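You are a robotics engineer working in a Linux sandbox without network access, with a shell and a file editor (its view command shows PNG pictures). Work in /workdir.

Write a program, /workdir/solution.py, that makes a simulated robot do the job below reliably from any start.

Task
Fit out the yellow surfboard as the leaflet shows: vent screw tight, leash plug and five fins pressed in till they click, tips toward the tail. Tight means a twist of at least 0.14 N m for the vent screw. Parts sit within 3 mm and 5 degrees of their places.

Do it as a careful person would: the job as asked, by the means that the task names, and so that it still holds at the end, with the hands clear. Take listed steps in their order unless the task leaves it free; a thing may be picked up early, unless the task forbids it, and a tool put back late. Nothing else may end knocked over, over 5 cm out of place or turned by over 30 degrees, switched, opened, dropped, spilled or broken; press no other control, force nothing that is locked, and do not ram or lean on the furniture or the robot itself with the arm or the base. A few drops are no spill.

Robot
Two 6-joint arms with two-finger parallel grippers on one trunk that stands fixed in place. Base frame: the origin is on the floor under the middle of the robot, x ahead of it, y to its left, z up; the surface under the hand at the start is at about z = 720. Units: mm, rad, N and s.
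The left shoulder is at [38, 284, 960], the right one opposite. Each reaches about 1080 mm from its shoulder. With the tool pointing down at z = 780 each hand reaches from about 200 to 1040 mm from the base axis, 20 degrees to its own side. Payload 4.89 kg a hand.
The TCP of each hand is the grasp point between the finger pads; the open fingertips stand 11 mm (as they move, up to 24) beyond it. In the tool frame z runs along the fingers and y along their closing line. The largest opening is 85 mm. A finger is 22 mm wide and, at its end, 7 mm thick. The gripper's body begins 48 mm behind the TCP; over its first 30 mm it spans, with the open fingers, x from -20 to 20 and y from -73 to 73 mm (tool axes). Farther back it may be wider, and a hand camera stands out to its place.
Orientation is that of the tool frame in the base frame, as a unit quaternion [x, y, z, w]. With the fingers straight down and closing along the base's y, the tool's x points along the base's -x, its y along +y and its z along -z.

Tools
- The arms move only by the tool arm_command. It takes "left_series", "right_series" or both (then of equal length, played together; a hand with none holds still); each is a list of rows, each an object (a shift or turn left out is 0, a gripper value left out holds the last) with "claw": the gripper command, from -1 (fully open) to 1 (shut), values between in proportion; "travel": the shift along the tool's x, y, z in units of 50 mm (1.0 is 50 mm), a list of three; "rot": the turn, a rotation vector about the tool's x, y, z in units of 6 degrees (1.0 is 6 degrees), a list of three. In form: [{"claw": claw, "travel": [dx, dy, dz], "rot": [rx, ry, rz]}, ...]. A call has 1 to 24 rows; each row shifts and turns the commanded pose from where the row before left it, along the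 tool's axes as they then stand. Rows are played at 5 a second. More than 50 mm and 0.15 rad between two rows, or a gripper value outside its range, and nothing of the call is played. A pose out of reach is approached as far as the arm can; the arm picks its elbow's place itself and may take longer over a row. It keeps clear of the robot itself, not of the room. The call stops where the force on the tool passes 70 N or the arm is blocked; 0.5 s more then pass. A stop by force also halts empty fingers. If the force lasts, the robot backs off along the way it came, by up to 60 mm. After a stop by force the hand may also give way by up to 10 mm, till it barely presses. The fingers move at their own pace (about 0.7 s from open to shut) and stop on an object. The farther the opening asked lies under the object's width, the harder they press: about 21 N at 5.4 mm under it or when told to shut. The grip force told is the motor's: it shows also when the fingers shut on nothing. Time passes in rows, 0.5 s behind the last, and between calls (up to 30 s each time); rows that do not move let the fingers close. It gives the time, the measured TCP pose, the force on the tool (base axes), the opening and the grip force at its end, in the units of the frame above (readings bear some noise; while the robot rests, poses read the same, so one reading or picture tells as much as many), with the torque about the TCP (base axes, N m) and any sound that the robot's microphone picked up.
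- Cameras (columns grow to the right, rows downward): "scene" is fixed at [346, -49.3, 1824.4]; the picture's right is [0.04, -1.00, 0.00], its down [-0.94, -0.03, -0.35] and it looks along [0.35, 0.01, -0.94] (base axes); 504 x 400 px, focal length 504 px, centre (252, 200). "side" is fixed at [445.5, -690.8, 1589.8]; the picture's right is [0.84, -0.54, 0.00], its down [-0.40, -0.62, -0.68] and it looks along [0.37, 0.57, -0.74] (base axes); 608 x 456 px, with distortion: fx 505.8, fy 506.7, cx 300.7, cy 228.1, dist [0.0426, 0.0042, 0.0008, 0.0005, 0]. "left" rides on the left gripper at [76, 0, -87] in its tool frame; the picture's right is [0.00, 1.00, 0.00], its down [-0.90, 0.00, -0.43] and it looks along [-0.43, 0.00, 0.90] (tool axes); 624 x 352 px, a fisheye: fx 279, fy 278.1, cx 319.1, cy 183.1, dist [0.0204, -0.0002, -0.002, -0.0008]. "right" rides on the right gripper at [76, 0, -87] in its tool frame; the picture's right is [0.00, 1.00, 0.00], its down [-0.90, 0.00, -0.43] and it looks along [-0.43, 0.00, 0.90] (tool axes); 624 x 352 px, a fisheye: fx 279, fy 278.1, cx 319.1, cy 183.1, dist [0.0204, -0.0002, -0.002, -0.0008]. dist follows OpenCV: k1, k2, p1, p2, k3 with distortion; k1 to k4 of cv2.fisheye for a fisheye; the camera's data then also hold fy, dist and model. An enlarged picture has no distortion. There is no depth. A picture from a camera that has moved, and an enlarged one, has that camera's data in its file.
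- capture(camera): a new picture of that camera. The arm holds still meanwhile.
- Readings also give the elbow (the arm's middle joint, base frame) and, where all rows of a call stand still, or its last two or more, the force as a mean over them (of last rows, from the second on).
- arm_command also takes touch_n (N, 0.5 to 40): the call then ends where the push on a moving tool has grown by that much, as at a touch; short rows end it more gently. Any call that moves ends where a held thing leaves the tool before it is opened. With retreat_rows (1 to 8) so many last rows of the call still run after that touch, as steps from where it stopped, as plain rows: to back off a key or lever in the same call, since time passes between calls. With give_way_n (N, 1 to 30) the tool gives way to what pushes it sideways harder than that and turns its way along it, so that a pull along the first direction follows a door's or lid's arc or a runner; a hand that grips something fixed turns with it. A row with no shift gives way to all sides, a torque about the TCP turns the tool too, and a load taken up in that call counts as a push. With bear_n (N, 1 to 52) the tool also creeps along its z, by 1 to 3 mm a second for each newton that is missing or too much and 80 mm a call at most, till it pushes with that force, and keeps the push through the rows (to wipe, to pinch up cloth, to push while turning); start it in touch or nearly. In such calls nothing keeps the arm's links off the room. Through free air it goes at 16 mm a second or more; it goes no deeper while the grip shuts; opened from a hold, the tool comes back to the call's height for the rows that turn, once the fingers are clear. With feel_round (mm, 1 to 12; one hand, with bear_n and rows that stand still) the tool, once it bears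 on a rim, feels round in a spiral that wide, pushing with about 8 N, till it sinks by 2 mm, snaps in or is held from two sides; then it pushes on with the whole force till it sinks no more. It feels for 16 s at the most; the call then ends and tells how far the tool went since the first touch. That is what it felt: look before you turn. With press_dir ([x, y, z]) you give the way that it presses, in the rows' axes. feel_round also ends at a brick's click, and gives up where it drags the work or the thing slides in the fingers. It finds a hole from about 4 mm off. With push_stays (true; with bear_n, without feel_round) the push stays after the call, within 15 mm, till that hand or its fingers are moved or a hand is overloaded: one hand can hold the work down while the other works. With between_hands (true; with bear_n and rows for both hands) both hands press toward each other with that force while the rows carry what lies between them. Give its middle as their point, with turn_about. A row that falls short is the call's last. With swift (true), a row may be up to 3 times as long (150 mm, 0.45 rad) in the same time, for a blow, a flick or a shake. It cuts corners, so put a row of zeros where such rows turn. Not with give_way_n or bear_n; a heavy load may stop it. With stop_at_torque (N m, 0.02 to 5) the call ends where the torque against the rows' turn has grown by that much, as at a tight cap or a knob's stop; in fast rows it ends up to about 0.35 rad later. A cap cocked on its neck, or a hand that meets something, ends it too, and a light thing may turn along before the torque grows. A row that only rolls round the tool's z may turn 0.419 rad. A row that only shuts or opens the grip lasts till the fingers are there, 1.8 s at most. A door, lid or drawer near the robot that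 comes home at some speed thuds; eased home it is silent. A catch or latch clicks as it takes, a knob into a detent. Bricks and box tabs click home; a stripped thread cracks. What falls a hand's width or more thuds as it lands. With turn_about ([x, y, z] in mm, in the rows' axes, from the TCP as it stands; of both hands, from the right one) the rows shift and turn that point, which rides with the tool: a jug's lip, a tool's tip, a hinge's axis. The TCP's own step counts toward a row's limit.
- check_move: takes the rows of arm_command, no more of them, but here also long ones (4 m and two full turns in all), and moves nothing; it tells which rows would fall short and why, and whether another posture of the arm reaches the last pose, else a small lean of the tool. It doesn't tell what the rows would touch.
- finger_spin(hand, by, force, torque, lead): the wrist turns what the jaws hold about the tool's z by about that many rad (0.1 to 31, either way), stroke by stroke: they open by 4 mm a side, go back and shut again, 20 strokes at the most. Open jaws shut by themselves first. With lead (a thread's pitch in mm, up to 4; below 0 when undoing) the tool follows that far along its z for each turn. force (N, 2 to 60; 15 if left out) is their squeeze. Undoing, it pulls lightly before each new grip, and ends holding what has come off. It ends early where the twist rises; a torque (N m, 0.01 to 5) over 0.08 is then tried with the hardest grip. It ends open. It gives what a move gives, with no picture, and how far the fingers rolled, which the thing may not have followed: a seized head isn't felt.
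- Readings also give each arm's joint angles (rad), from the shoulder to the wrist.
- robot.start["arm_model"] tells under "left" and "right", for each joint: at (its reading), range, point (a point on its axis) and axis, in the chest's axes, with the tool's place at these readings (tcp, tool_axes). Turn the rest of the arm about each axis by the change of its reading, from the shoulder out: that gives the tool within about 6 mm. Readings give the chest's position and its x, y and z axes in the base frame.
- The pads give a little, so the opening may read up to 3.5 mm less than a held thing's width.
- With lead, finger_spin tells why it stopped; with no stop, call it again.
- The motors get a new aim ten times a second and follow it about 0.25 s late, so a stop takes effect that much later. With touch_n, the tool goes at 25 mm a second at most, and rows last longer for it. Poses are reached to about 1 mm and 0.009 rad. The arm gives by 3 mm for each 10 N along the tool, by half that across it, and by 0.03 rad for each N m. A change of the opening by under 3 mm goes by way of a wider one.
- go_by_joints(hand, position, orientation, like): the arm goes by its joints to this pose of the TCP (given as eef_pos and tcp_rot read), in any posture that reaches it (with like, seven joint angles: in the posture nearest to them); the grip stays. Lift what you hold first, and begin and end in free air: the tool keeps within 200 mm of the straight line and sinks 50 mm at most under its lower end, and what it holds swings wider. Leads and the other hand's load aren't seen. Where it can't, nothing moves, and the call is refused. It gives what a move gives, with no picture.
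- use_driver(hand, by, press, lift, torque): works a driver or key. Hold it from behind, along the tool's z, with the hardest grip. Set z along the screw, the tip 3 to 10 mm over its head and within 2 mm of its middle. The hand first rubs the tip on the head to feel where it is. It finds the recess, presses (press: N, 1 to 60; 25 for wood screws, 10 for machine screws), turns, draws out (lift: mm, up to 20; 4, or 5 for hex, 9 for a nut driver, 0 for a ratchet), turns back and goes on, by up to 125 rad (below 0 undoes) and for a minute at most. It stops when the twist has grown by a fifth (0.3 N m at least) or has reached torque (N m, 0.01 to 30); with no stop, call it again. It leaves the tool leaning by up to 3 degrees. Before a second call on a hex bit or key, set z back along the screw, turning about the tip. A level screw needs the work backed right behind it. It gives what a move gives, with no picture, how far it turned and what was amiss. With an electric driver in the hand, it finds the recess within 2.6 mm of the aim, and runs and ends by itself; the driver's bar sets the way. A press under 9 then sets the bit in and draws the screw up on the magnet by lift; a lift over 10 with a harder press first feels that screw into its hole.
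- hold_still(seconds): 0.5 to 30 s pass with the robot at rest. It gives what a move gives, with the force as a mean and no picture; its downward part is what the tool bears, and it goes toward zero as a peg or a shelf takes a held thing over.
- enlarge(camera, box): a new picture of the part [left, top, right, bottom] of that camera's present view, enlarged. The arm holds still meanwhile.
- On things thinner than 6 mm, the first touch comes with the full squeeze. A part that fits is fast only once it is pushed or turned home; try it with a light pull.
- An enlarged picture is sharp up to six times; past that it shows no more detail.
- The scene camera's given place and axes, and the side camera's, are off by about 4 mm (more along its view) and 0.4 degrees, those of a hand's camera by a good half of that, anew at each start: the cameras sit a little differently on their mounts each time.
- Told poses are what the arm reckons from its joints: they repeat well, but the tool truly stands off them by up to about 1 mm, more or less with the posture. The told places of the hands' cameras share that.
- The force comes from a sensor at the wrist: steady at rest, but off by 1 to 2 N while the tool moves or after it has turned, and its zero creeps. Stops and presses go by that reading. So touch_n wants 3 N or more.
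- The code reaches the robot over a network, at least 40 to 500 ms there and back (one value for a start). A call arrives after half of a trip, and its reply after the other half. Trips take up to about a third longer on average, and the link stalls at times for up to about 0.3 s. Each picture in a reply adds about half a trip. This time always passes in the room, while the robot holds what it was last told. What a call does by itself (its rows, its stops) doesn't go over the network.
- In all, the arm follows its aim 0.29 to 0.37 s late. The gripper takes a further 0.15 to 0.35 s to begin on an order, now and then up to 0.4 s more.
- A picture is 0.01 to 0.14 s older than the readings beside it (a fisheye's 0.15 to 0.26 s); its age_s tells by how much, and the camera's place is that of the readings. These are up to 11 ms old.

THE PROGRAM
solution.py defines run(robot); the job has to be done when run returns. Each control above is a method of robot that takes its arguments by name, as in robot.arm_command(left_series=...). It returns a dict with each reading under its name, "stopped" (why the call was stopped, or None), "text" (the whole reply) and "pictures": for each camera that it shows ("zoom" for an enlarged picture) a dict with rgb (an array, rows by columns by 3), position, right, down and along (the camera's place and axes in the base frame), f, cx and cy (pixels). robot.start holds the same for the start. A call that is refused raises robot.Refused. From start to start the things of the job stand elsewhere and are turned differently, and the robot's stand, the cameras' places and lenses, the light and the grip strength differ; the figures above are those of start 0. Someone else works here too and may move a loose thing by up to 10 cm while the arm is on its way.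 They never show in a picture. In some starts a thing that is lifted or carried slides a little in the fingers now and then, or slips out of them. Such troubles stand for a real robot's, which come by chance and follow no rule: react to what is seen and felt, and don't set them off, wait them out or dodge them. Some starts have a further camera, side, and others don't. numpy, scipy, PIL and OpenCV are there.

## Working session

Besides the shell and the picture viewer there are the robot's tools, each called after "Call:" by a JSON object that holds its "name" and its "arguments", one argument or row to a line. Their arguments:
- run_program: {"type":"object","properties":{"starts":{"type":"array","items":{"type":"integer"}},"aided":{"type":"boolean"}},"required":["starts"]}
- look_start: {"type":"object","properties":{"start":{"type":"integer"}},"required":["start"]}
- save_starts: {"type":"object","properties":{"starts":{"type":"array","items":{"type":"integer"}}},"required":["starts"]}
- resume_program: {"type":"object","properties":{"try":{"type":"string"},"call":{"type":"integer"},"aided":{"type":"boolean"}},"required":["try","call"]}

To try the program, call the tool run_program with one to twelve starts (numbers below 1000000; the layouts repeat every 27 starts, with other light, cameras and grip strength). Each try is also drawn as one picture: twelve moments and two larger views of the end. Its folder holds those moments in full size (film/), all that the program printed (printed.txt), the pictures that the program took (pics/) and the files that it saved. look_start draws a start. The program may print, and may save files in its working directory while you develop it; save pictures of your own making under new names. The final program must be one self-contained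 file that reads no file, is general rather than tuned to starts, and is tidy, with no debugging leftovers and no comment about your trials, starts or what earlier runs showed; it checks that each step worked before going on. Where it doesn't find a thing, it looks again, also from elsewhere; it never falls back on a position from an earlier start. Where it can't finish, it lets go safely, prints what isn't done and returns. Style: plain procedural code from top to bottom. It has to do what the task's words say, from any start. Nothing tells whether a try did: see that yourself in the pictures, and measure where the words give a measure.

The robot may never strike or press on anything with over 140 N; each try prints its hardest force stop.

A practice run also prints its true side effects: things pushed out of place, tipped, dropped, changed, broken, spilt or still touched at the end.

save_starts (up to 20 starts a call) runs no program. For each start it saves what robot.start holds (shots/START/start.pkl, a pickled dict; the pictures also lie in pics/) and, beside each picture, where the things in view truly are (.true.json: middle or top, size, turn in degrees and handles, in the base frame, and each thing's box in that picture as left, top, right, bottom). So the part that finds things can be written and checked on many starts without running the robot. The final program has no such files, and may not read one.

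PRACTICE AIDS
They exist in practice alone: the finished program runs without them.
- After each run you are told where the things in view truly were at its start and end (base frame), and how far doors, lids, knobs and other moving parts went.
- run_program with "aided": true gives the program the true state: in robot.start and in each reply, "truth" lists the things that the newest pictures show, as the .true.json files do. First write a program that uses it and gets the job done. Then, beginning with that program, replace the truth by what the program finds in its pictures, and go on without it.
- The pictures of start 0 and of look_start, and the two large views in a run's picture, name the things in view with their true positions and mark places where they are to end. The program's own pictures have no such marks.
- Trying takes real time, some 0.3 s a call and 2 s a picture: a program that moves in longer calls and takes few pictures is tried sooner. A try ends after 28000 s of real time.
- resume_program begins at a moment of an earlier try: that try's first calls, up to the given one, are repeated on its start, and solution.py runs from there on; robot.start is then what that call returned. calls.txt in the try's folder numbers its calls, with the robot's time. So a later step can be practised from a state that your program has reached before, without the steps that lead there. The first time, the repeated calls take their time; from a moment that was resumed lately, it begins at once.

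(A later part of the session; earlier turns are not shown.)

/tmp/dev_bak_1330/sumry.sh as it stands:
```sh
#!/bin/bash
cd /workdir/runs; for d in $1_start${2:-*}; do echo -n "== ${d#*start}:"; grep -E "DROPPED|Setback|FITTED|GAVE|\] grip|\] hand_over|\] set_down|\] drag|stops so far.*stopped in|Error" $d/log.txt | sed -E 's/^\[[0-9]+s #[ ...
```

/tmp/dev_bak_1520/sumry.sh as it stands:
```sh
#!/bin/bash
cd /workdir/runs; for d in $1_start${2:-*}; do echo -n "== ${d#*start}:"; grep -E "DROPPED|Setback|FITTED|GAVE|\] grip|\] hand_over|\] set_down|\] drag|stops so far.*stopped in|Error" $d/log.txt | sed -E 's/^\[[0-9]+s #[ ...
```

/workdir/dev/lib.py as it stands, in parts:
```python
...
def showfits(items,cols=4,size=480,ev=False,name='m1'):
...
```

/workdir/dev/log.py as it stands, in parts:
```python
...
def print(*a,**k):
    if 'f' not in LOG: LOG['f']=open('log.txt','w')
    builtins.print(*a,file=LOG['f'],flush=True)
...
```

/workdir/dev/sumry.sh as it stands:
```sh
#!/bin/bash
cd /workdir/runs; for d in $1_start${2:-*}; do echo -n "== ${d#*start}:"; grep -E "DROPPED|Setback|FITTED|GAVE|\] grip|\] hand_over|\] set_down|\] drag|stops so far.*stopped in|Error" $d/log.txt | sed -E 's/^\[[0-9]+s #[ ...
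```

Call:
{"name": "run_program", "arguments": {
  "starts": [120,121,122,123,124,125,126,127,128,129,130,131]
}}

```text
start 120: the program ran to its end; ended at 824 s after 266 calls; force stops 0; side effects: none; picture: runs/026_start120/film.png
truly, at the start (base frame, mm): large fin middle [834.0, -242.0, 786.0], turned -75.0 degrees; large fin middle [786.0, -255.0, 786.0], turned -75.0 degrees; medium fin middle [738.0, -267.0, 777.0], turned -75.0 degrees; medium fin middle [690.0, -280.0, 777.0], turned -75.0 degrees; small fin middle [641.0, -292.0, 765.0], turned -75.0 degrees; leash plug middle [915.0, -254.0, 732.0], turned 87.0 degrees; vent screw middle [768.0, -121.0, 732.0], turned 70.0 degrees; fin holder middle [743.0, -287.0, 731.0], turned -75.0 degrees
truly, at the end (base frame, mm): large fin middle [635.0, 165.0, 826.0], turned -90.0 degrees; large fin middle [925.0, 165.0, 826.0], turned -90.0 degrees; medium fin middle [682.0, 41.0, 818.0], turned -90.0 degrees; medium fin middle [878.0, 41.0, 818.0], turned -90.0 degrees; small fin middle [780.0, 12.0, 805.0], turned -91.0 degrees; leash plug middle [780.0, -68.0, 780.0], turned 87.0 degrees; vent screw middle [780.0, 170.0, 783.0], turned -59.0 degrees
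RESULT [1, 1, 1, 1, 1, 1, 1] real 1265

start 121: the program ran to its end; ended at 850 s after 291 calls; force stops 0; side effects: none; picture: runs/026_start121/film.png
truly, at the start (base frame, mm): large fin middle [893.0, -210.0, 786.0], turned -87.0 degrees; large fin middle [843.0, -212.0, 786.0], turned -87.0 degrees; medium fin middle [793.0, -214.0, 777.0], turned -87.0 degrees; medium fin middle [743.0, -216.0, 777.0], turned -87.0 degrees; small fin middle [693.0, -217.0, 765.0], turned -87.0 degrees; leash plug middle [946.0, -76.0, 732.0], turned 111.0 degrees; vent screw middle [613.0, -55.0, 732.0], turned -164.0 degrees; fin holder middle [794.0, -234.0, 731.0], turned -87.0 degrees
truly, at the end (base frame, mm): large fin middle [635.0, 215.0, 826.0], turned -90.0 degrees; large fin middle [925.0, 215.0, 826.0], turned -90.0 degrees; medium fin middle [682.0, 91.0, 818.0], turned -90.0 degrees; medium fin middle [878.0, 91.0, 818.0], turned -90.0 degrees; small fin middle [780.0, 62.0, 805.0], turned -90.0 degrees; leash plug middle [780.0, -18.0, 781.0], turned -90.0 degrees; vent screw middle [780.0, 220.0, 783.0], turned 16.0 degrees
RESULT [1, 1, 1, 1, 1, 1, 1] real 1296

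start 122: the program ran to its end; ended at 828 s after 284 calls; force stops 0; side effects: none; picture: runs/026_start122/film.png
truly, at the start (base frame, mm): large fin middle [804.0, -87.0, 786.0], turned -85.0 degrees; large fin middle [754.0, -91.0, 786.0], turned -85.0 degrees; medium fin middle [704.0, -94.0, 777.0], turned -85.0 degrees; medium fin middle [655.0, -98.0, 777.0], turned -85.0 degrees; small fin middle [605.0, -102.0, 765.0], turned -85.0 degrees; leash plug middle [882.0, -143.0, 732.0], turned -10.0 degrees; vent screw middle [764.0, -272.0, 732.0], turned 166.0 degrees; fin holder middle [706.0, -115.0, 731.0], turned -85.0 degrees
truly, at the end (base frame, mm): large fin middle [635.0, 265.0, 826.0], turned -90.0 degrees; large fin middle [925.0, 265.0, 826.0], turned -90.0 degrees; medium fin middle [682.0, 141.0, 818.0], turned -90.0 degrees; medium fin middle [878.0, 141.0, 818.0], turned -90.0 degrees; small fin middle [780.0, 112.0, 805.0], turned -90.0 degrees; leash plug middle [780.0, 32.0, 781.0], turned -90.0 degrees; vent screw middle [780.0, 270.0, 783.0], turned 27.0 degrees
RESULT [1, 1, 1, 1, 1, 1, 1] real 1339

start 123: the program ran to its end; ended at 735 s after 240 calls; force stops 0; side effects: none; picture: runs/026_start123/film.png
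truly, at the start (base frame, mm): large fin middle [858.0, -63.0, 786.0], turned -94.0 degrees; large fin middle [808.0, -59.0, 786.0], turned -94.0 degrees; medium fin middle [758.0, -54.0, 777.0], turned -94.0 degrees; medium fin middle [709.0, -50.0, 777.0], turned -94.0 degrees; small fin middle [659.0, -45.0, 765.0], turned -94.0 degrees; leash plug middle [744.0, -244.0, 732.0], turned 61.0 degrees; vent screw middle [938.0, -170.0, 732.0], turned 158.0 degrees; fin holder middle [757.0, -75.0, 731.0], turned -94.0 degrees
truly, at the end (base frame, mm): large fin middle [585.0, 315.0, 826.0], turned -90.0 degrees; large fin middle [875.0, 315.0, 826.0], turned -90.0 degrees; medium fin middle [632.0, 191.0, 818.0], turned -90.0 degrees; medium fin middle [828.0, 191.0, 818.0], turned -90.0 degrees; small fin middle [730.0, 162.0, 805.0], turned -90.0 degrees; leash plug middle [730.0, 82.0, 780.0], turned 90.0 degrees; vent screw middle [730.0, 320.0, 783.0], turned -127.0 degrees; wind scoop middle [651.0, -849.0, 775.0], turned 90.0 degrees
RESULT [1, 1, 1, 1, 1, 1, 1] real 1166

start 124: the program ran to its end; ended at 628 s after 216 calls; force stops 0; side effects: none; picture: runs/026_start124/film.png
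truly, at the start (base frame, mm): large fin middle [898.0, -139.0, 786.0], turned -103.0 degrees; large fin middle [849.0, -128.0, 786.0], turned -103.0 degrees; medium fin middle [800.0, -117.0, 777.0], turned -103.0 degrees; medium fin middle [751.0, -106.0, 777.0], turned -103.0 degrees; small fin middle [703.0, -94.0, 765.0], turned -103.0 degrees; leash plug middle [618.0, -7.0, 732.0], turned 75.0 degrees; vent screw middle [884.0, 41.0, 732.0], turned -163.0 degrees; fin holder middle [796.0, -137.0, 731.0], turned -103.0 degrees
truly, at the end (base frame, mm): large fin middle [585.0, 315.0, 826.0], turned -90.0 degrees; large fin middle [875.0, 315.0, 826.0], turned -90.0 degrees; medium fin middle [632.0, 191.0, 818.0], turned -90.0 degrees; medium fin middle [828.0, 191.0, 818.0], turned -90.0 degrees; small fin middle [730.0, 162.0, 805.0], turned -90.0 degrees; leash plug middle [730.0, 82.0, 780.0], turned 90.0 degrees; vent screw middle [730.0, 320.0, 783.0], turned -161.0 degrees; wind scoop middle [651.0, -849.0, 775.0], turned 90.0 degrees
RESULT [1, 1, 1, 1, 1, 1, 1] real 951

start 125: the program ran to its end; ended at 663 s after 235 calls; force stops 0; side effects: none; picture: runs/026_start125/film.png
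truly, at the start (base frame, mm): large fin middle [826.0, -110.0, 786.0], turned -93.0 degrees; large fin middle [777.0, -107.0, 786.0], turned -93.0 degrees; medium fin middle [727.0, -104.0, 777.0], turned -93.0 degrees; medium fin middle [677.0, -101.0, 777.0], turned -93.0 degrees; small fin middle [627.0, -98.0, 765.0], turned -93.0 degrees; leash plug middle [705.0, -276.0, 732.0], turned 86.0 degrees; vent screw middle [851.0, -284.0, 732.0], turned 175.0 degrees; fin holder middle [726.0, -124.0, 731.0], turned -93.0 degrees
truly, at the end (base frame, mm): large fin middle [635.0, 265.0, 826.0], turned -90.0 degrees; large fin middle [925.0, 265.0, 826.0], turned -90.0 degrees; medium fin middle [682.0, 141.0, 818.0], turned -90.0 degrees; medium fin middle [878.0, 141.0, 818.0], turned -90.0 degrees; small fin middle [780.0, 112.0, 805.0], turned -90.0 degrees; leash plug middle [780.0, 32.0, 780.0], turned 89.0 degrees; vent screw middle [780.0, 270.0, 783.0], turned 145.0 degrees
RESULT [1, 1, 1, 1, 1, 1, 1] real 1030

start 126: the program ran to its end; ended at 759 s after 247 calls; force stops 0; side effects: none; picture: runs/026_start126/film.png
truly, at the start (base frame, mm): large fin middle [963.0, -157.0, 786.0], turned -110.0 degrees; large fin middle [916.0, -139.0, 786.0], turned -110.0 degrees; medium fin middle [870.0, -121.0, 777.0], turned -110.0 degrees; medium fin middle [823.0, -104.0, 777.0], turned -110.0 degrees; small fin middle [776.0, -85.0, 765.0], turned -110.0 degrees; leash plug middle [590.0, 32.0, 732.0], turned -9.0 degrees; vent screw middle [609.0, -133.0, 732.0], turned 142.0 degrees; fin holder middle [862.0, -140.0, 731.0], turned -110.0 degrees
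truly, at the end (base frame, mm): large fin middle [635.0, 265.0, 826.0], turned -90.0 degrees; large fin middle [925.0, 265.0, 826.0], turned -90.0 degrees; medium fin middle [682.0, 141.0, 818.0], turned -90.0 degrees; medium fin middle [878.0, 141.0, 818.0], turned -90.0 degrees; small fin middle [780.0, 112.0, 805.0], turned -90.0 degrees; leash plug middle [780.0, 32.0, 780.0], turned -90.0 degrees; vent screw middle [780.0, 270.0, 783.0], turned -78.0 degrees
RESULT [1, 1, 1, 1, 1, 1, 1] real 1167

start 127: the program ran to its end; ended at 659 s after 219 calls; force stops 0; side effects: none; picture: runs/026_start127/film.png
truly, at the start (base frame, mm): large fin middle [870.0, -180.0, 786.0], turned -90.0 degrees; large fin middle [820.0, -180.0, 786.0], turned -90.0 degrees; medium fin middle [770.0, -179.0, 777.0], turned -90.0 degrees; medium fin middle [720.0, -179.0, 777.0], turned -90.0 degrees; small fin middle [670.0, -178.0, 765.0], turned -90.0 degrees; leash plug middle [775.0, -72.0, 732.0], turned 8.0 degrees; vent screw middle [601.0, -219.0, 732.0], turned 126.0 degrees; fin holder middle [770.0, -200.0, 731.0], turned -90.0 degrees
truly, at the end (base frame, mm): large fin middle [635.0, 215.0, 826.0], turned -90.0 degrees; large fin middle [925.0, 215.0, 826.0], turned -90.0 degrees; medium fin middle [682.0, 91.0, 818.0], turned -90.0 degrees; medium fin middle [878.0, 91.0, 818.0], turned -89.0 degrees; small fin middle [780.0, 62.0, 805.0], turned -90.0 degrees; leash plug middle [780.0, -18.0, 781.0], turned -89.0 degrees; vent screw middle [780.0, 220.0, 783.0], turned 66.0 degrees
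RESULT [1, 1, 1, 1, 1, 1, 1] real 1025

start 128: the program ran to its end; ended at 720 s after 257 calls; force stops 0; side effects: none; picture: runs/026_start128/film.png
truly, at the start (base frame, mm): large fin middle [920.0, -180.0, 786.0], turned -90.0 degrees; large fin middle [870.0, -180.0, 786.0], turned -90.0 degrees; medium fin middle [820.0, -179.0, 777.0], turned -90.0 degrees; medium fin middle [770.0, -179.0, 777.0], turned -90.0 degrees; small fin middle [720.0, -178.0, 765.0], turned -90.0 degrees; leash plug middle [833.0, -82.0, 736.0], turned -14.0 degrees; vent screw middle [655.0, -49.0, 732.0], turned 129.0 degrees; fin holder middle [820.0, -200.0, 731.0], turned -90.0 degrees
truly, at the end (base frame, mm): large fin middle [685.0, 215.0, 826.0], turned -90.0 degrees; large fin middle [975.0, 215.0, 826.0], turned -90.0 degrees; medium fin middle [732.0, 91.0, 818.0], turned -90.0 degrees; medium fin middle [928.0, 91.0, 818.0], turned -90.0 degrees; small fin middle [830.0, 62.0, 805.0], turned -90.0 degrees; leash plug middle [830.0, -18.0, 780.0], turned 89.0 degrees; vent screw middle [830.0, 220.0, 783.0], turned 160.0 degrees
RESULT [1, 1, 1, 1, 1, 1, 1] real 1111

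start 129: the program ran to its end; ended at 737 s after 248 calls; force stops 0; side effects: none; picture: runs/026_start129/film.png
truly, at the start (base frame, mm): large fin middle [968.0, -243.0, 786.0], turned -89.0 degrees; large fin middle [918.0, -245.0, 786.0], turned -89.0 degrees; medium fin middle [868.0, -245.0, 777.0], turned -89.0 degrees; medium fin middle [818.0, -246.0, 777.0], turned -89.0 degrees; small fin middle [768.0, -246.0, 765.0], turned -89.0 degrees; leash plug middle [633.0, -84.0, 732.0], turned -117.0 degrees; vent screw middle [704.0, -311.0, 732.0], turned -123.0 degrees; fin holder middle [868.0, -266.0, 731.0], turned -89.0 degrees
truly, at the end (base frame, mm): large fin middle [635.0, 165.0, 826.0], turned -90.0 degrees; large fin middle [925.0, 165.0, 826.0], turned -90.0 degrees; medium fin middle [682.0, 41.0, 818.0], turned -90.0 degrees; medium fin middle [878.0, 41.0, 818.0], turned -90.0 degrees; small fin middle [780.0, 12.0, 805.0], turned -91.0 degrees; leash plug middle [780.0, -68.0, 781.0], turned -90.0 degrees; vent screw middle [780.0, 170.0, 783.0], turned -148.0 degrees
RESULT [1, 1, 1, 1, 1, 1, 1] real 1181

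start 130: the program ran to its end; ended at 987 s after 323 calls; force stops 0; side effects: none; picture: runs/026_start130/film.png
truly, at the start (base frame, mm): large fin middle [935.0, 73.0, 786.0], turned -63.0 degrees; large fin middle [890.0, 50.0, 786.0], turned -63.0 degrees; medium fin middle [845.0, 28.0, 777.0], turned -63.0 degrees; medium fin middle [801.0, 5.0, 777.0], turned -63.0 degrees; small fin middle [756.0, -17.0, 765.0], turned -63.0 degrees; leash plug middle [622.0, 51.0, 732.0], turned -136.0 degrees; vent screw middle [693.0, -216.0, 732.0], turned 126.0 degrees
truly, at the end (base frame, mm): large fin middle [635.0, 365.0, 826.0], turned -90.0 degrees; large fin middle [925.0, 365.0, 826.0], turned -90.0 degrees; medium fin middle [682.0, 241.0, 818.0], turned -90.0 degrees; medium fin middle [878.0, 241.0, 818.0], turned -90.0 degrees; small fin middle [780.0, 212.0, 805.0], turned -90.0 degrees; leash plug middle [780.0, 132.0, 780.0], turned 90.0 degrees; vent screw middle [780.0, 370.0, 783.0], turned -55.0 degrees; wind scoop middle [701.0, -799.0, 775.0], turned 90.0 degrees
RESULT [1, 1, 1, 1, 1, 1, 1] real 1457

start 131: the program ran to its end; ended at 659 s after 232 calls; force stops 0; side effects: none; picture: runs/026_start131/film.png
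truly, at the start (base frame, mm): large fin middle [811.0, -21.0, 786.0], turned -98.0 degrees; large fin middle [761.0, -14.0, 786.0], turned -98.0 degrees; medium fin middle [712.0, -6.0, 777.0], turned -98.0 degrees; medium fin middle [662.0, 0.0, 777.0], turned -98.0 degrees; small fin middle [613.0, 8.0, 765.0], turned -98.0 degrees; leash plug middle [598.0, -255.0, 732.0], turned -100.0 degrees; vent screw middle [892.0, -104.0, 732.0], turned 173.0 degrees; fin holder middle [709.0, -27.0, 731.0], turned -98.0 degrees
truly, at the end (base frame, mm): large fin middle [635.0, 315.0, 826.0], turned -90.0 degrees; large fin middle [925.0, 315.0, 826.0], turned -90.0 degrees; medium fin middle [682.0, 191.0, 818.0], turned -90.0 degrees; medium fin middle [878.0, 191.0, 818.0], turned -90.0 degrees; small fin middle [780.0, 162.0, 805.0], turned -90.0 degrees; leash plug middle [780.0, 82.0, 780.0], turned 89.0 degrees; vent screw middle [780.0, 320.0, 783.0], turned -102.0 degrees
RESULT [1, 1, 1, 1, 1, 1, 1] real 1001
```

```bash
cd /workdir/dev; ./sumry.sh 026; python3 t29.py 26 2>&1 | tail -30 | cut -c1-220
```

```text
== 120: L LOST R lean 180 1 4 0 w27 !is not where it was seen. R lean 180 -1 4 0 w27 HO =0 R =1 L =2 L =3 L =4 L =5 R !no clear way for L hand. =6
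== 121: L =0 R lean 15 1 7 0 w32 SD L =1 L =2 L =3 R =4 L !is not where it was seen. L !is not where it was seen. L !is not where it was seen. L !is not where it was seen. L !is not where it was seen. L !is not where it was seen. L =5 R =6
== 122: R SD L =0 R =1 L =2 L =3 L =4 L LOST L edges w53 2x HO !does not find its socket. =5 R =6
== 123: R lean 180 1 4 0 w27 HO =0 R =1 L =2 L =3 L =4 L !does not find its socket. =5 L =6
== 124: L =0 R =1 L =2 L =3 L =4 L =5 R =6
== 125: R SD L =0 R =1 L =2 L =3 L =4 L =5 L =6
== 126: L LOST L =0 R =1 L =2 L =3 R =4 R HO =5 R =6
== 127: L =0 L =1 L =2 L =3 L =4 L =5 R =6
== 128: L =0 R lean 60 -1 4 -7 w32 SD L !is not where it was seen. L =1 L =2 L =3 R =4 L =5 R =6
== 129: R SD L =0 L =1 L =2 L =3 R =4 R HO =5 R =6
== 130: L =0 L =1 L =2 L =3 L =4 L =5 3x L =6
== 131: R SD L =0 R =1 L =2 L =3 L =4 L =5 L =6
plug []
small []
med []
large []
```

View /workdir/runs/026_start130/film.png

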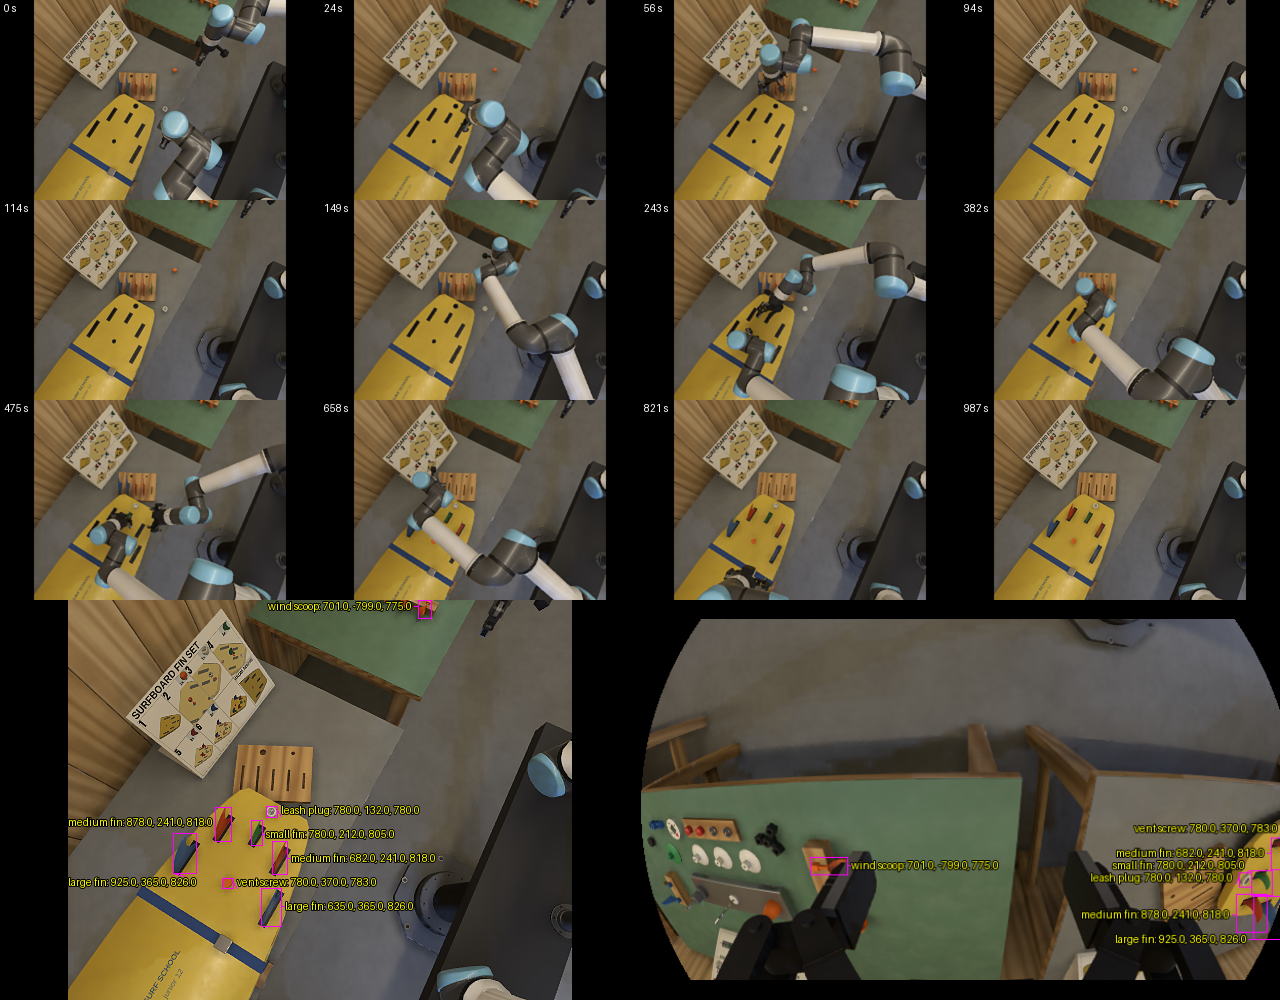

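```bash
cd /workdir/runs; sed -n '/FITTED 4/,/FITTED 5/p' 026_start121/log.txt | cut -c1-190 | head -50; echo; sed -n '/FITTED 5/,$p' 026_start130/log.txt | cut -c1-230 | head -70
```

```text
[553s #183] == FITTED 4
[553s #183] -- step 5 large fin real 875s
[553s #183] grip large fin left faces w6 cost 1.1 tilt 45 at [2.9, 0.0, 45.6] 2.5s
[571s #188]   confirm v032_confirm share 0.48 [-0.1, -0.4, 0.9] 
Setback: the large fin is not where it was seen.
[571s #188] -- step 5 large fin real 896s
[586s #194]   fit v033_examine_holder share 0.80 [793.1, -234.4, 741.6] yaw-87 tilt0.2 vs guess [0.4, 0.2, 0.7] [-0.1, 0.0, 0.2] 0.2s 
[586s #194] grip large fin left faces w6 cost 1.1 tilt 45 at [2.9, 0.0, 45.6] 0.4s
[602s #198]   confirm v034_confirm share 0.47 [0.1, -0.2, 0.4] 
Setback: the large fin is not where it was seen.
[602s #198] -- step 5 large fin real 931s
[618s #204]   fit v035_examine_holder share 0.70 [793.2, -234.5, 741.1] yaw-87 tilt0.2 vs guess [0.2, -0.1, -0.5] [-0.0, 0.0, 0.1] 0.3s 
[618s #204] grip large fin left faces w6 cost 1.1 tilt 45 at [2.9, 0.0, 45.6] 0.5s
[627s #207]   confirm v036_confirm share 0.49 [1.6, -0.2, 0.7] 
Setback: the large fin is not where it was seen.
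[627s #207] -- step 5 large fin real 963s
[641s #213]   fit v037_examine_holder share 0.73 [793.4, -234.4, 741.3] yaw-87 tilt0.2 vs guess [0.1, 0.1, 0.3] [-0.1, 0.0, -0.1] 0.2s 
[641s #213] grip large fin left faces w6 cost 1.1 tilt 45 at [2.9, 0.0, 45.6] 0.4s
[656s #217]   confirm v038_confirm share 0.46 [-0.7, -0.3, 0.6] 
Setback: the large fin is not where it was seen.
[656s #217] -- step 5 large fin real 995s
[671s #223]   fit v039_examine_holder share 0.79 [793.5, -234.9, 741.0] yaw-87 tilt0.2 vs guess [0.1, -0.5, -0.4] [-0.0, 0.0, -0.0] 0.2s 
[671s #223] grip large fin left faces w6 cost 1.1 tilt 45 at [2.9, 0.0, 45.6] 0.4s
[685s #227]   confirm v040_confirm share 0.42 [-0.5, -0.4, 1.1] 
Setback: the large fin is not where it was seen.
[685s #227] -- step 5 large fin real 1030s
[702s #233]   fit v041_examine_holder share 0.78 [793.7, -234.6, 740.0] yaw-87 tilt0.3 vs guess [0.2, 0.3, -1.0] [-0.0, -0.0, -0.2] 0.3s 
[702s #233] grip large fin left faces w6 cost 1.1 tilt 45 at [2.9, 0.0, 45.6] 0.5s
[718s #237]   confirm v042_confirm share 0.30 [0.1, 0.2, -0.5] 
Setback: the large fin is not where it was seen.
[718s #237] -- step 5 large fin real 1067s
[735s #243]   fit v043_examine_holder share 0.69 [793.5, -233.2, 740.4] yaw-88 tilt0.3 vs guess [-0.3, 1.3, 0.4] [0.0, 0.0, -0.0] 0.3s 
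[735s #243] grip large fin left faces w6 cost 1.1 tilt 45 at [2.9, 0.0, 45.6] 0.4s
[744s #246]   confirm v044_confirm share 0.81 [2.1, 0.3, -0.4] 
[748s #248]    move left 5   F[-0.0, 0.0, 0.0] gap 20.0 0.0N clicks 4 
[751s #250]    move left 9   F[0.0, -0.0, -1.0] gap 5.7 31.8N clicks 4 
[751s #250]   holds left  F[0.0, -0.0, -1.0] gap 5.7 31.8N clicks 4
[751s #250] -- step 5 large fin real 1113s
[751s #250] insert left large fin
[762s #252]   watch from [-240.0, -84.0, 116.0] 0.6s
[762s #254]   reg [('l', [1.1, -0.3], 0.93), ('r', [-0.5, -0.5], 0.93)]
[762s #254]   fit v045_sight share 0.90 [929.7, 217.1, 814.5] yaw-91 tilt0.4 vs guess [1.1, -1.4, 0.9] [0.4, 0.5, -0.8] 0.1s 
[764s #257]   reg [('l', [0.9, -0.1], 0.94), ('r', [-0.6, -0.5], 0.92)]
[764s #257]   fit v046_sight share 0.89 [926.8, 219.4, 804.9] yaw-90 tilt0.2 vs guess [-0.6, 0.0, 0.0] [-0.0, 0.2, -0.0] 0.1s 
[766s #258]   lined up left off [0.0, 0.5, 16.4] F[0.0, -0.0, -0.0] gap 5.7 32.5N clicks 4
[769s #259]    move left 4 STOP off [-0.4, 0.3, 0.3] F[0.0, -0.0, -1.0] gap 5.7 31.9N clicks 5 ['heard: snap']
[773s #264]   reg [('l', [0.9, -0.0], 0.88), ('r', [-0.7, -0.6], 0.73)]
[773s #264]   fit v047_withdraw share 0.92 [926.5, 219.4, 781.8] yaw-91 tilt0.2 vs guess [0.1, 0.3, 0.2] [-0.1, -0.2, -0.8] 0.2s 
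[773s #264] -- step 5 large fin real 1167s
[773s #264] == FITTED 5

[638s #198] == FITTED 5
[638s #198] -- step 6 large fin real 947s
[638s #198] grip large fin left faces w6 cost 0.7 tilt 15 at [2.8, 0.0, 32.3] 0.1s
[658s #203]   confirm v033_confirm share 0.71 [-1.0, 1.7, 0.4] 
[663s #205]    move left 5   F[-0.0, 0.0, 0.0] gap 20.1 0.0N clicks 5 
[667s #207]    move left 9   F[0.0, -0.0, -1.0] gap 6.5 24.6N clicks 5 
[667s #207]   holds left  F[0.0, -0.0, -1.0] gap 6.5 24.6N clicks 5
[667s #207] -- step 6 large fin real 977s
[667s #207] insert left large fin
[683s #211]   watch from [-240.0, -87.0, 118.0] 0.5s
[683s #213]   reg [('l', [0.7, 0.2], 0.98), ('r', [2.4, 0.3], 0.38)]
[683s #213]   fit v034_sight share 0.94 [635.4, 368.2, 817.2] yaw-89 tilt0.2 vs guess [0.3, -0.6, -1.9] [0.0, -0.1, 0.4] 0.1s 
[686s #216]   reg [('l', [0.6, 0.3], 0.98), ('r', [2.4, 0.2], 0.62)]
[686s #216]   fit v035_sight share 0.91 [634.6, 369.1, 805.9] yaw-90 tilt0.8 vs guess [-0.4, 0.3, -2.9] [-0.2, 0.5, -0.2] 0.1s 
[689s #217]   lined up left off [0.1, 0.6, 17.1] F[-1.0, 1.0, -0.0] gap 6.5 24.5N clicks 5
[692s #218]    move left 4 STOP off [0.5, 2.0, 2.3] F[0.0, -0.0, -1.0] gap 6.5 24.4N clicks 5 
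[695s #219]    move left 18 STOP off [0.8, 2.5, -0.2] F[-0.0, -0.0, 1.0] gap 6.5 23.7N clicks 5 
[698s #220]    move left 28 STOP off [0.6, 1.7, -1.7] F[-1.0, -0.0, 1.0] gap 6.5 24.3N clicks 5 
[702s #221]    move left 38  off [0.7, 2.3, -10.8] F[-7.0, -2.0, 31.0] gap 6.8 24.0N clicks 5 
[707s #226]   reg [('l', [0.7, 0.1], 0.69), ('r', [-3.1, -1.9], 0.74)]
[707s #226]   fit v036_withdraw share 0.37 [635.5, 368.1, 797.4] yaw-89 tilt0.4 vs guess [0.3, -0.5, 13.0] [0.3, 0.0, 0.5] 0.5s 
[707s #226] -- step 6 large fin real 1061s
[725s #232]   fit v037_measure share 0.84 [636.3, 366.4, 791.2] yaw-89 tilt7.5 vs guess [1.1, -2.2, 6.8] [-6.4, 3.9, 0.8] 0.3s 
[725s #232]   fit v038_measure share 0.04 [621.5, 342.9, 785.5] yaw-31 tilt90.0 vs guess [-0.8, -0.8, 0.0] [-0.0, -0.0, 0.9] 0.1s 
[725s #232] grip large fin left faces w6 cost 0.6 tilt 7 at [2.8, 0.0, 32.3] 0.3s
[739s #236]   confirm v039_confirm share 0.74 [-0.5, 0.7, -0.4] 
[744s #238]    move left 5   F[-0.0, 0.0, -0.0] gap 20.1 0.0N clicks 5 
[748s #240]    move left 9   F[-0.0, 0.0, -1.0] gap 6.5 24.1N clicks 5 
[748s #240]   holds left  F[-0.0, 0.0, -1.0] gap 6.5 24.1N clicks 5
[748s #240] -- step 6 large fin real 1112s
[748s #240] insert left large fin
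[750s #241]   route right [495.5, 368.6, 895.7] yaw180 tilt140.4 33 4.3s
[763s #243]   watch from [-253.0, -0.0, 117.0] 4.5s
[763s #245]   reg [('l', [-0.2, -0.2], 0.98), ('r', [2.0, 0.7], 0.39)]
[763s #245]   fit v040_sight share 0.91 [635.7, 368.2, 816.2] yaw-90 tilt2.7 vs guess [0.5, -0.8, -2.7] [-2.8, -0.8, 0.3] 0.1s 
[766s #248]   reg [('l', [-0.2, -0.1], 0.98), ('r', [2.0, 0.7], 0.65)]
[766s #248]   fit v041_sight share 0.89 [635.1, 370.5, 806.6] yaw-90 tilt0.3 vs guess [-0.3, 0.8, -2.2] [0.0, -0.0, -0.4] 0.2s 
[769s #249]   lined up left off [0.5, 0.8, 16.4] F[-0.0, -0.0, -1.0] gap 6.5 24.3N clicks 5
[773s #250]    move left 4 STOP off [0.2, 0.5, 3.5] F[1.0, 0.0, 1.0] gap 6.5 24.5N clicks 5 
[775s #251]    move left 18 STOP off [0.3, 0.5, 2.9] F[0.0, -0.0, 3.0] gap 6.5 23.7N clicks 5 
[778s #252]    move left 28 STOP off [0.5, 0.9, 2.7] F[-0.0, -0.0, 4.0] gap 6.5 24.5N clicks 5 
[782s #253]    move left 38 STOP off [0.5, 0.8, 2.2] F[-1.0, 0.0, 6.0] gap 6.5 24.3N clicks 5 
[787s #258]   reg [('l', [-0.2, -0.0], 0.99), ('r', [-2.0, -0.7], 0.36)]
[787s #258]   fit v042_withdraw share 0.32 [635.2, 368.8, 793.2] yaw-90 tilt1.2 vs guess [-0.0, 0.2, 8.8] [-1.2, -0.1, -0.3] 0.4s 
[787s #258] -- step 6 large fin real 1183s
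[787s #258]   route right [480.0, -560.0, 1050.0] yaw180 tilt180.0 39 3.6s
[810s #264]   fit v043_measure share 0.52 [637.3, 375.5, 928.5] yaw87 tilt35.5 vs guess [2.1, 6.9, 144.1] [7.7, 53.1, 167.7] 1.2s 
[810s #264]   fit v044_measure share 0.03 [633.2, 361.7, 785.8] yaw170 tilt90.0 vs guess [-1.8, -1.2, 0.3] [0.0, 0.0, 0.2] 0.1s 
[821s #268]   fit v045_measure share 0.48 [635.4, 365.4, 789.5] yaw-88 tilt7.4 vs guess [0.2, -3.2, 5.1] [-7.3, -0.8, 1.6] 0.8s 
[821s #268]   fit v046_measure share 0.06 [638.0, 338.5, 787.5] yaw-174 tilt90.0 vs guess [-0.6, -0.5, 2.0] [-0.0, 0.0, -1.0] 0.1s 
[821s #268]   fit v047_measure share 0.50 [634.9, 363.0, 790.3] yaw-89 tilt8.5 vs guess [-0.3, -5.6, 5.9] [-8.5, -0.2, 0.5] 1.9s 
[821s #268]   fit v048_measure share 0.07 [632.8, 336.2, 786.4] yaw179 tilt90.1 vs guess [-2.6, -0.7, 0.9] [-0.1, 0.0, -2.6] 0.2s 
[833s #270]   candidates scene large fin [[630.0, 350.0, 800.0]] 
[841s #274]   fit v049_measure share 0.31 [613.6, 368.5, 883.2] yaw118 tilt145.3 vs guess [-27.8, -16.0, 64.1] [-116.3, 129.8, 34.3] 1.1s 
[841s #274]   fit v050_measure share 0.07 [602.4, 366.9, 786.5] yaw96 tilt90.0 vs guess [1.9, -1.2, 1.0] [-0.0, -0.0, 4.5] 0.1s 
[851s #278]   fit v051_measure share 0.28 [589.5, 370.6, 957.5] yaw20 tilt139.3 vs guess [-20.6, -11.9, 29.8] [34.0, -81.4, 0.3] 0.7s 
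[851s #278]   fit v052_measure share 0.09 [601.0, 372.2, 723.8] yaw101 tilt90.0 vs guess [1.3, -1.3, 0.3] [-0.1, -0.0, -5.1] 0.1s 
[851s #278]   fit v053_measure share 0.25 [611.8, 368.8, 892.1] yaw117 tilt146.4 vs guess [-24.0, 18.0, 12.7] [-95.9, -58.0, -53.7] 1.5s 
[851s #278]   fit v054_measure share 0.07 [598.5, 369.3, 786.3] yaw90 tilt90.0 vs guess [0.3, 0.1, 0.8] [-0.0, 0.0, 1.7] 0.2s 
[851s #279]   candidates side large fin [[650.0, 345.0, 800.0]] 
[866s #283]   fit v055_measure share 0.25 [641.3, 355.2, 848.9] yaw81 tilt124.2 vs guess [4.2, 22.5, -36.4] [48.2, -32.8, -170.0] 0.9s 
[866s #283]   fit v056_measure share 0.07 [640.1, 361.0, 785.0] yaw17 tilt90.0 vs guess [0.6, 0.9, -0.5] [0.0, 0.0, -2.6] 0.1s 
[876s #287]   fit v057_measure share 0.39 [546.4, 245.7, 769.1] yaw80 tilt29.6 vs guess [-10.0, 15.8, -32.6] [108.7, -32.5, -50.2] 0.7s 
[876s #287]   fit v058_measure share 0.12 [533.0, 243.2, 723.7] yaw105 tilt90.0 vs guess [1.4, 2.0, 0.2] [-0.1, -0.0, -2.1] 0.1s 
[876s #287]   fit v059_measure share 0.18 [617.9, 276.1, 905.8] yaw22 tilt132.9 vs guess [-3.0, 1.8, 8.9] [2.6, -4.0, -2.6] 1.6s 
[876s #287]   fit v060_measure share 0.08 [626.4, 280.6, 721.9] yaw110 tilt90.1 vs guess [0.7, 1.9, -1.6] [0.0, -0.1, 1.4] 0.2s 
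[888s #289]   candidates left large fin [[655.0, 390.0, 800.0]] 
[895s #293]   fit v061_measure share 0.70 [635.5, 362.5, 790.6] yaw-90 tilt10.5 vs guess [2.5, 8.4, -1.5] [7.5, -1.3, 1.8] 1.2s 
[895s #293]   fit v062_measure share 0.07 [636.8, 337.7, 784.1] yaw-180 tilt90.0 vs guess [1.2, 0.2, -1.4] [0.0, -0.0, -0.2] 0.1s 
[906s #297]   fit v063_measure share 0.33 [628.0, 355.4, 792.0] yaw88 tilt22.5 vs guess [-2.1, 27.2, -22.7] [-12.4, -31.4, -173.9] 0.9s 
```

```bash
cd /workdir/dev; sed -n '/FITTED 5/,$p' ../runs/026_start130/log.txt | cut -c1-200 | tail -n +71; cat > t41.py <<'EOF'
exec(open('/workdir/dev/lib.py').read())
showfits([(26,121,32),(26,121,36),(26,121,42),(26,121,44),(26,130,36),(26,130,42),(26,130,43),(26,130,45)],cols=4,size=380)
EOF
python3 t41.py
```

```text
[906s #297]   fit v064_measure share 0.07 [626.0, 374.8, 786.3] yaw10 tilt90.0 vs guess [1.5, 0.8, 0.8] [0.0, -0.1, -0.4] 0.1s 
[906s #297]   fit v065_measure share 0.24 [636.5, 345.9, 869.1] yaw-91 tilt168.2 vs guess [5.9, 15.3, 55.1] [2.5, 177.0, -28.0] 2.0s 
[906s #297]   fit v066_measure share 0.08 [641.4, 322.4, 785.5] yaw-169 tilt90.0 vs guess [0.4, 0.4, 0.0] [0.1, -0.1, -0.1] 0.3s 
[906s #297] grip large fin left faces w6 cost 0.6 tilt 10 at [2.8, 0.0, 32.3] 1.1s
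[923s #300]   confirm v067_confirm share 0.71 [-0.5, 1.5, -1.1] 
[927s #302]    move left 5   F[0.0, 0.0, 0.0] gap 20.1 0.0N clicks 5 
[931s #304]    move left 9   F[0.0, 0.0, -1.0] gap 6.5 24.3N clicks 5 
[931s #304]   holds left  F[0.0, 0.0, -1.0] gap 6.5 24.3N clicks 5
[931s #304] -- step 6 large fin real 1373s
[931s #304] insert left large fin
[943s #307]   watch from [-236.0, -86.0, 119.0] 0.7s
[943s #309]   reg [('l', [-0.1, -0.3], 0.98), ('r', [-3.1, -1.6], 0.91)]
[943s #309]   fit v068_sight share 0.70 [636.0, 367.9, 820.3] yaw-91 tilt0.2 vs guess [0.4, -1.1, 1.7] [0.2, -0.0, -0.5] 0.1s 
[946s #312]   reg [('l', [-0.3, -0.2], 0.98), ('r', [2.5, 0.4], 0.62)]
[946s #312]   fit v069_sight share 0.78 [634.9, 371.2, 802.3] yaw-91 tilt0.5 vs guess [-0.6, 1.6, -6.2] [-0.8, 0.2, -0.9] 0.1s 
[949s #313]   lined up left off [0.0, 0.7, 16.9] F[0.0, -1.0, -1.0] gap 6.5 24.5N clicks 5
[952s #314]    move left 4 STOP off [0.1, 0.9, 6.4] F[0.0, 0.0, -1.0] gap 6.5 24.4N clicks 5 
[967s #315]    move left FEEL STOP off [0.5, 3.6, -6.5] F[1.0, -0.0, 1.0] gap 6.5 24.6N clicks 6 ['the left tool went since the first touch: [-0.5, 1.7, -8.3]', 'heard: snap', 'stopped in row 5 (left 
[972s #320]   reg [('l', [-0.5, -0.0], 0.99), ('r', [-3.2, -1.6], 0.74)]
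[972s #320]   fit v070_withdraw share 0.85 [635.3, 369.1, 783.6] yaw-91 tilt0.5 vs guess [0.1, 0.5, -0.8] [-0.4, 0.3, -1.1] 0.2s 
[972s #320] -- step 6 large fin real 1445s
[972s #320] == FITTED 6
The board is fitted out.
[987s #323] END real 1457
```

View /workdir/dev/m1.png

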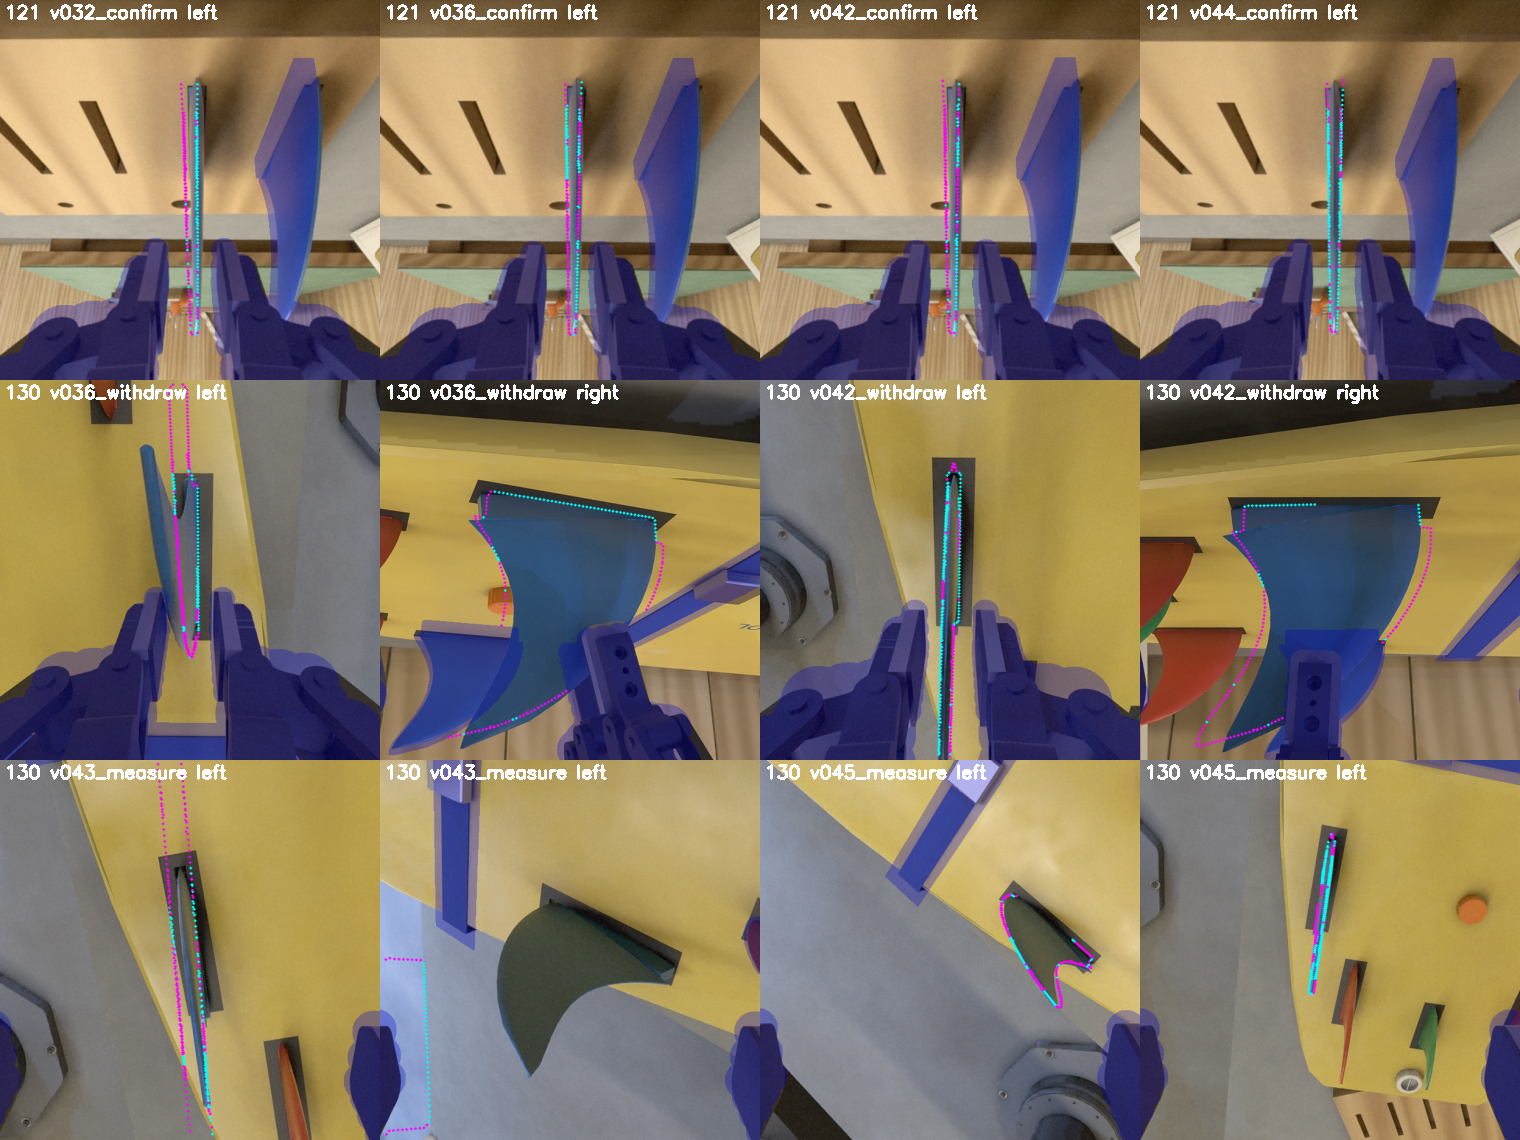

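```bash
cd /workdir/dev; grep -h " board " ../runs/026_start130/log.txt | cut -c1-200; cat > t42.py <<'EOF'
import re,glob,numpy as np
np.set_printoptions(suppress=True,precision=2,linewidth=200)
A=[];low=[]
for f in sorted(glob.glob('/workdir/runs/02[56]_start*/log.txt')):
    L=open(f).read().split('\n')
    for i,l in enumerate(L):
        if ' reg [' in l:
            r=eval(l[l.index('reg ')+4:]); m=re.search(r'v(\d+)_(\w+) share ([\d.]+)',L[i+1])
            for c,o,s in r:
                A.append((np.hypot(*o),s,m[2]=='sight'))
                if s<0.8 and m[2]=='sight': low.append((f[14:26],int(m[1]),c,o,s))
A=np.array(A); S=A[A[:,2]>0]
print(len(S),'offset pct',np.percentile(S[:,0],[50,75,90,97,100]),'share pct',np.percentile(S[:,1],[0,2,5,10,25,50]))
for x in low: print(x)
EOF
python3 t42.py; sed -n 1,30p t29.py | cut -c1-220
```

```text
[45s #14]   board [780.7, 130.9, 784.4] yaw-90 tilt0.0 mount [2.95, 0.79, 2.31, -0.12, 0.2, -0.21] share 0.93 4
[68s #24]   board [778.6, 132.1, 780.8] yaw-90 tilt0.0 mount [-0.78, -1.12, 0.87, -0.01, -0.1, 0.19] share 0.97 4
The board is fitted out.
714 offset pct [0.72 1.39 2.31 2.96 4.02] share pct [0.38 0.62 0.8  0.82 0.91 0.95]
('025_start109', 21, 'r', [-1.8, 0.0], 0.79)
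('025_start109', 29, 'r', [-2.0, -0.0], 0.7)
('025_start109', 30, 'r', [-2.0, 0.0], 0.69)
('025_start110', 34, 'r', [-1.9, 1.3], 0.79)
('025_start110', 35, 'r', [-1.8, 1.1], 0.75)
('025_start111', 22, 'r', [-0.1, 0.8], 0.57)
('025_start113', 18, 'r', [-1.8, -2.4], 0.51)
('025_start113', 19, 'r', [-1.8, -2.4], 0.52)
('025_start114', 19, 'r', [0.9, 0.8], 0.79)
('025_start115', 26, 'r', [-0.4, 0.6], 0.79)
('025_start118', 36, 'r', [0.5, 1.1], 0.77)
('025_start119', 28, 'r', [-2.4, -0.9], 0.52)
('025_start119', 29, 'r', [-2.4, -0.9], 0.56)
('025_start119', 37, 'r', [-2.8, -0.9], 0.77)
('026_start121', 30, 'l', [1.8, -1.9], 0.72)
('026_start122', 30, 'r', [-0.5, 0.0], 0.73)
('026_start122', 32, 'r', [-0.4, 0.3], 0.77)
('026_start125', 31, 'r', [-1.6, -0.7], 0.79)
('026_start125', 32, 'r', [-1.6, -0.9], 0.77)
('026_start126', 29, 'l', [0.2, -1.0], 0.63)
('026_start126', 30, 'l', [0.2, -1.2], 0.56)
('026_start128', 21, 'r', [-2.4, -0.5], 0.6)
('026_start128', 27, 'r', [-2.0, 0.8], 0.78)
('026_start128', 35, 'l', [1.9, -1.1], 0.74)
('026_start129', 30, 'l', [1.8, -0.1], 0.79)
('026_start130', 14, 'r', [-2.1, -1.8], 0.79)
('026_start130', 18, 'r', [-3.6, -1.8], 0.56)
('026_start130', 19, 'r', [-3.6, -1.7], 0.56)
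('026_start130', 26, 'r', [-3.4, -1.1], 0.6)
('026_start130', 27, 'r', [-1.9, -0.7], 0.39)
('026_start130', 34, 'r', [2.4, 0.3], 0.38)
('026_start130', 35, 'r', [2.4, 0.2], 0.62)
('026_start130', 40, 'r', [2.0, 0.7], 0.39)
('026_start130', 41, 'r', [2.0, 0.7], 0.65)
('026_start130', 69, 'r', [2.5, 0.4], 0.62)
import re,glob,sys,numpy as np,collections
np.set_printoptions(precision=2,suppress=True,linewidth=200)
R=[]
for run in sys.argv[1:]:
  for d in sorted(glob.glob(f'/workdir/runs/{run}_start*')):
    f=d+'/log.txt'
    try: L=open(f).read().split('\n')
    except: L=open(d+'/printed.txt').read().split('\n')
    cur=None; step=None
    vec=lambda s,k='off':np.array(eval(re.search(k+r' (\[[^\]]*\])',s)[1]))
    for l in L:
        m=re.search(r'-- step (\d)',l)
        if m: step=int(m[1]); cur=None
        if 'lined up' in l and 'off' in l:
            cur=dict(st=d[-12:],step=step,hand=l.split('lined up ')[1][0],aim=vec(l),c0=int(l.split('clicks ')[1].split()[0]),feel=False,end=None,seen=None,first=None); R.append(cur)
        elif cur and ' off ' in l and 'clicks' in l:
            if cur['first'] is None: cur['first']=vec(l)
            if 'FEEL' in l: cur['feel']=True
            if cur['end'] is None and int(l.split('clicks ')[1].split()[0])>cur['c0']: cur['end']=vec(l)
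        elif cur and '_withdraw' in l:
            if float(l.split('share ')[1].split()[0])>.6: cur['seen']=vec(l,'guess')
K={1:'plug',2:'small',3:'med',4:'med',5:'large',6:'large'}
G=collections.defaultdict(list)
for r in R:
    if r['step']: G[K[r['step']],r['step'],r['hand']].append(r)
for k in sorted(G,key=lambda k:k[1:]):
    g=G[k]; ok=[r for r in g if r['end'] is not None]; S=np.array([r['seen'] for r in ok if r['seen'] is not None]); E=np.array([r['end'] for r in ok])
    print(k,'n',len(g),'feel',sum(r['feel'] for r in g),'noclick',len(g)-len(ok),'aim',np.mean([r['aim'][:2] for r in g],0),'end',E.mean(0)[:2],E.std(0)[:2],'seen',S.mean(0) if len(S) else '',S.std(0) if len(S) else '')
for r in R:
    if r['step'] and r['end'] is None: print(r['st'],r['step'],r['hand'],r['aim'],r['first'])
```

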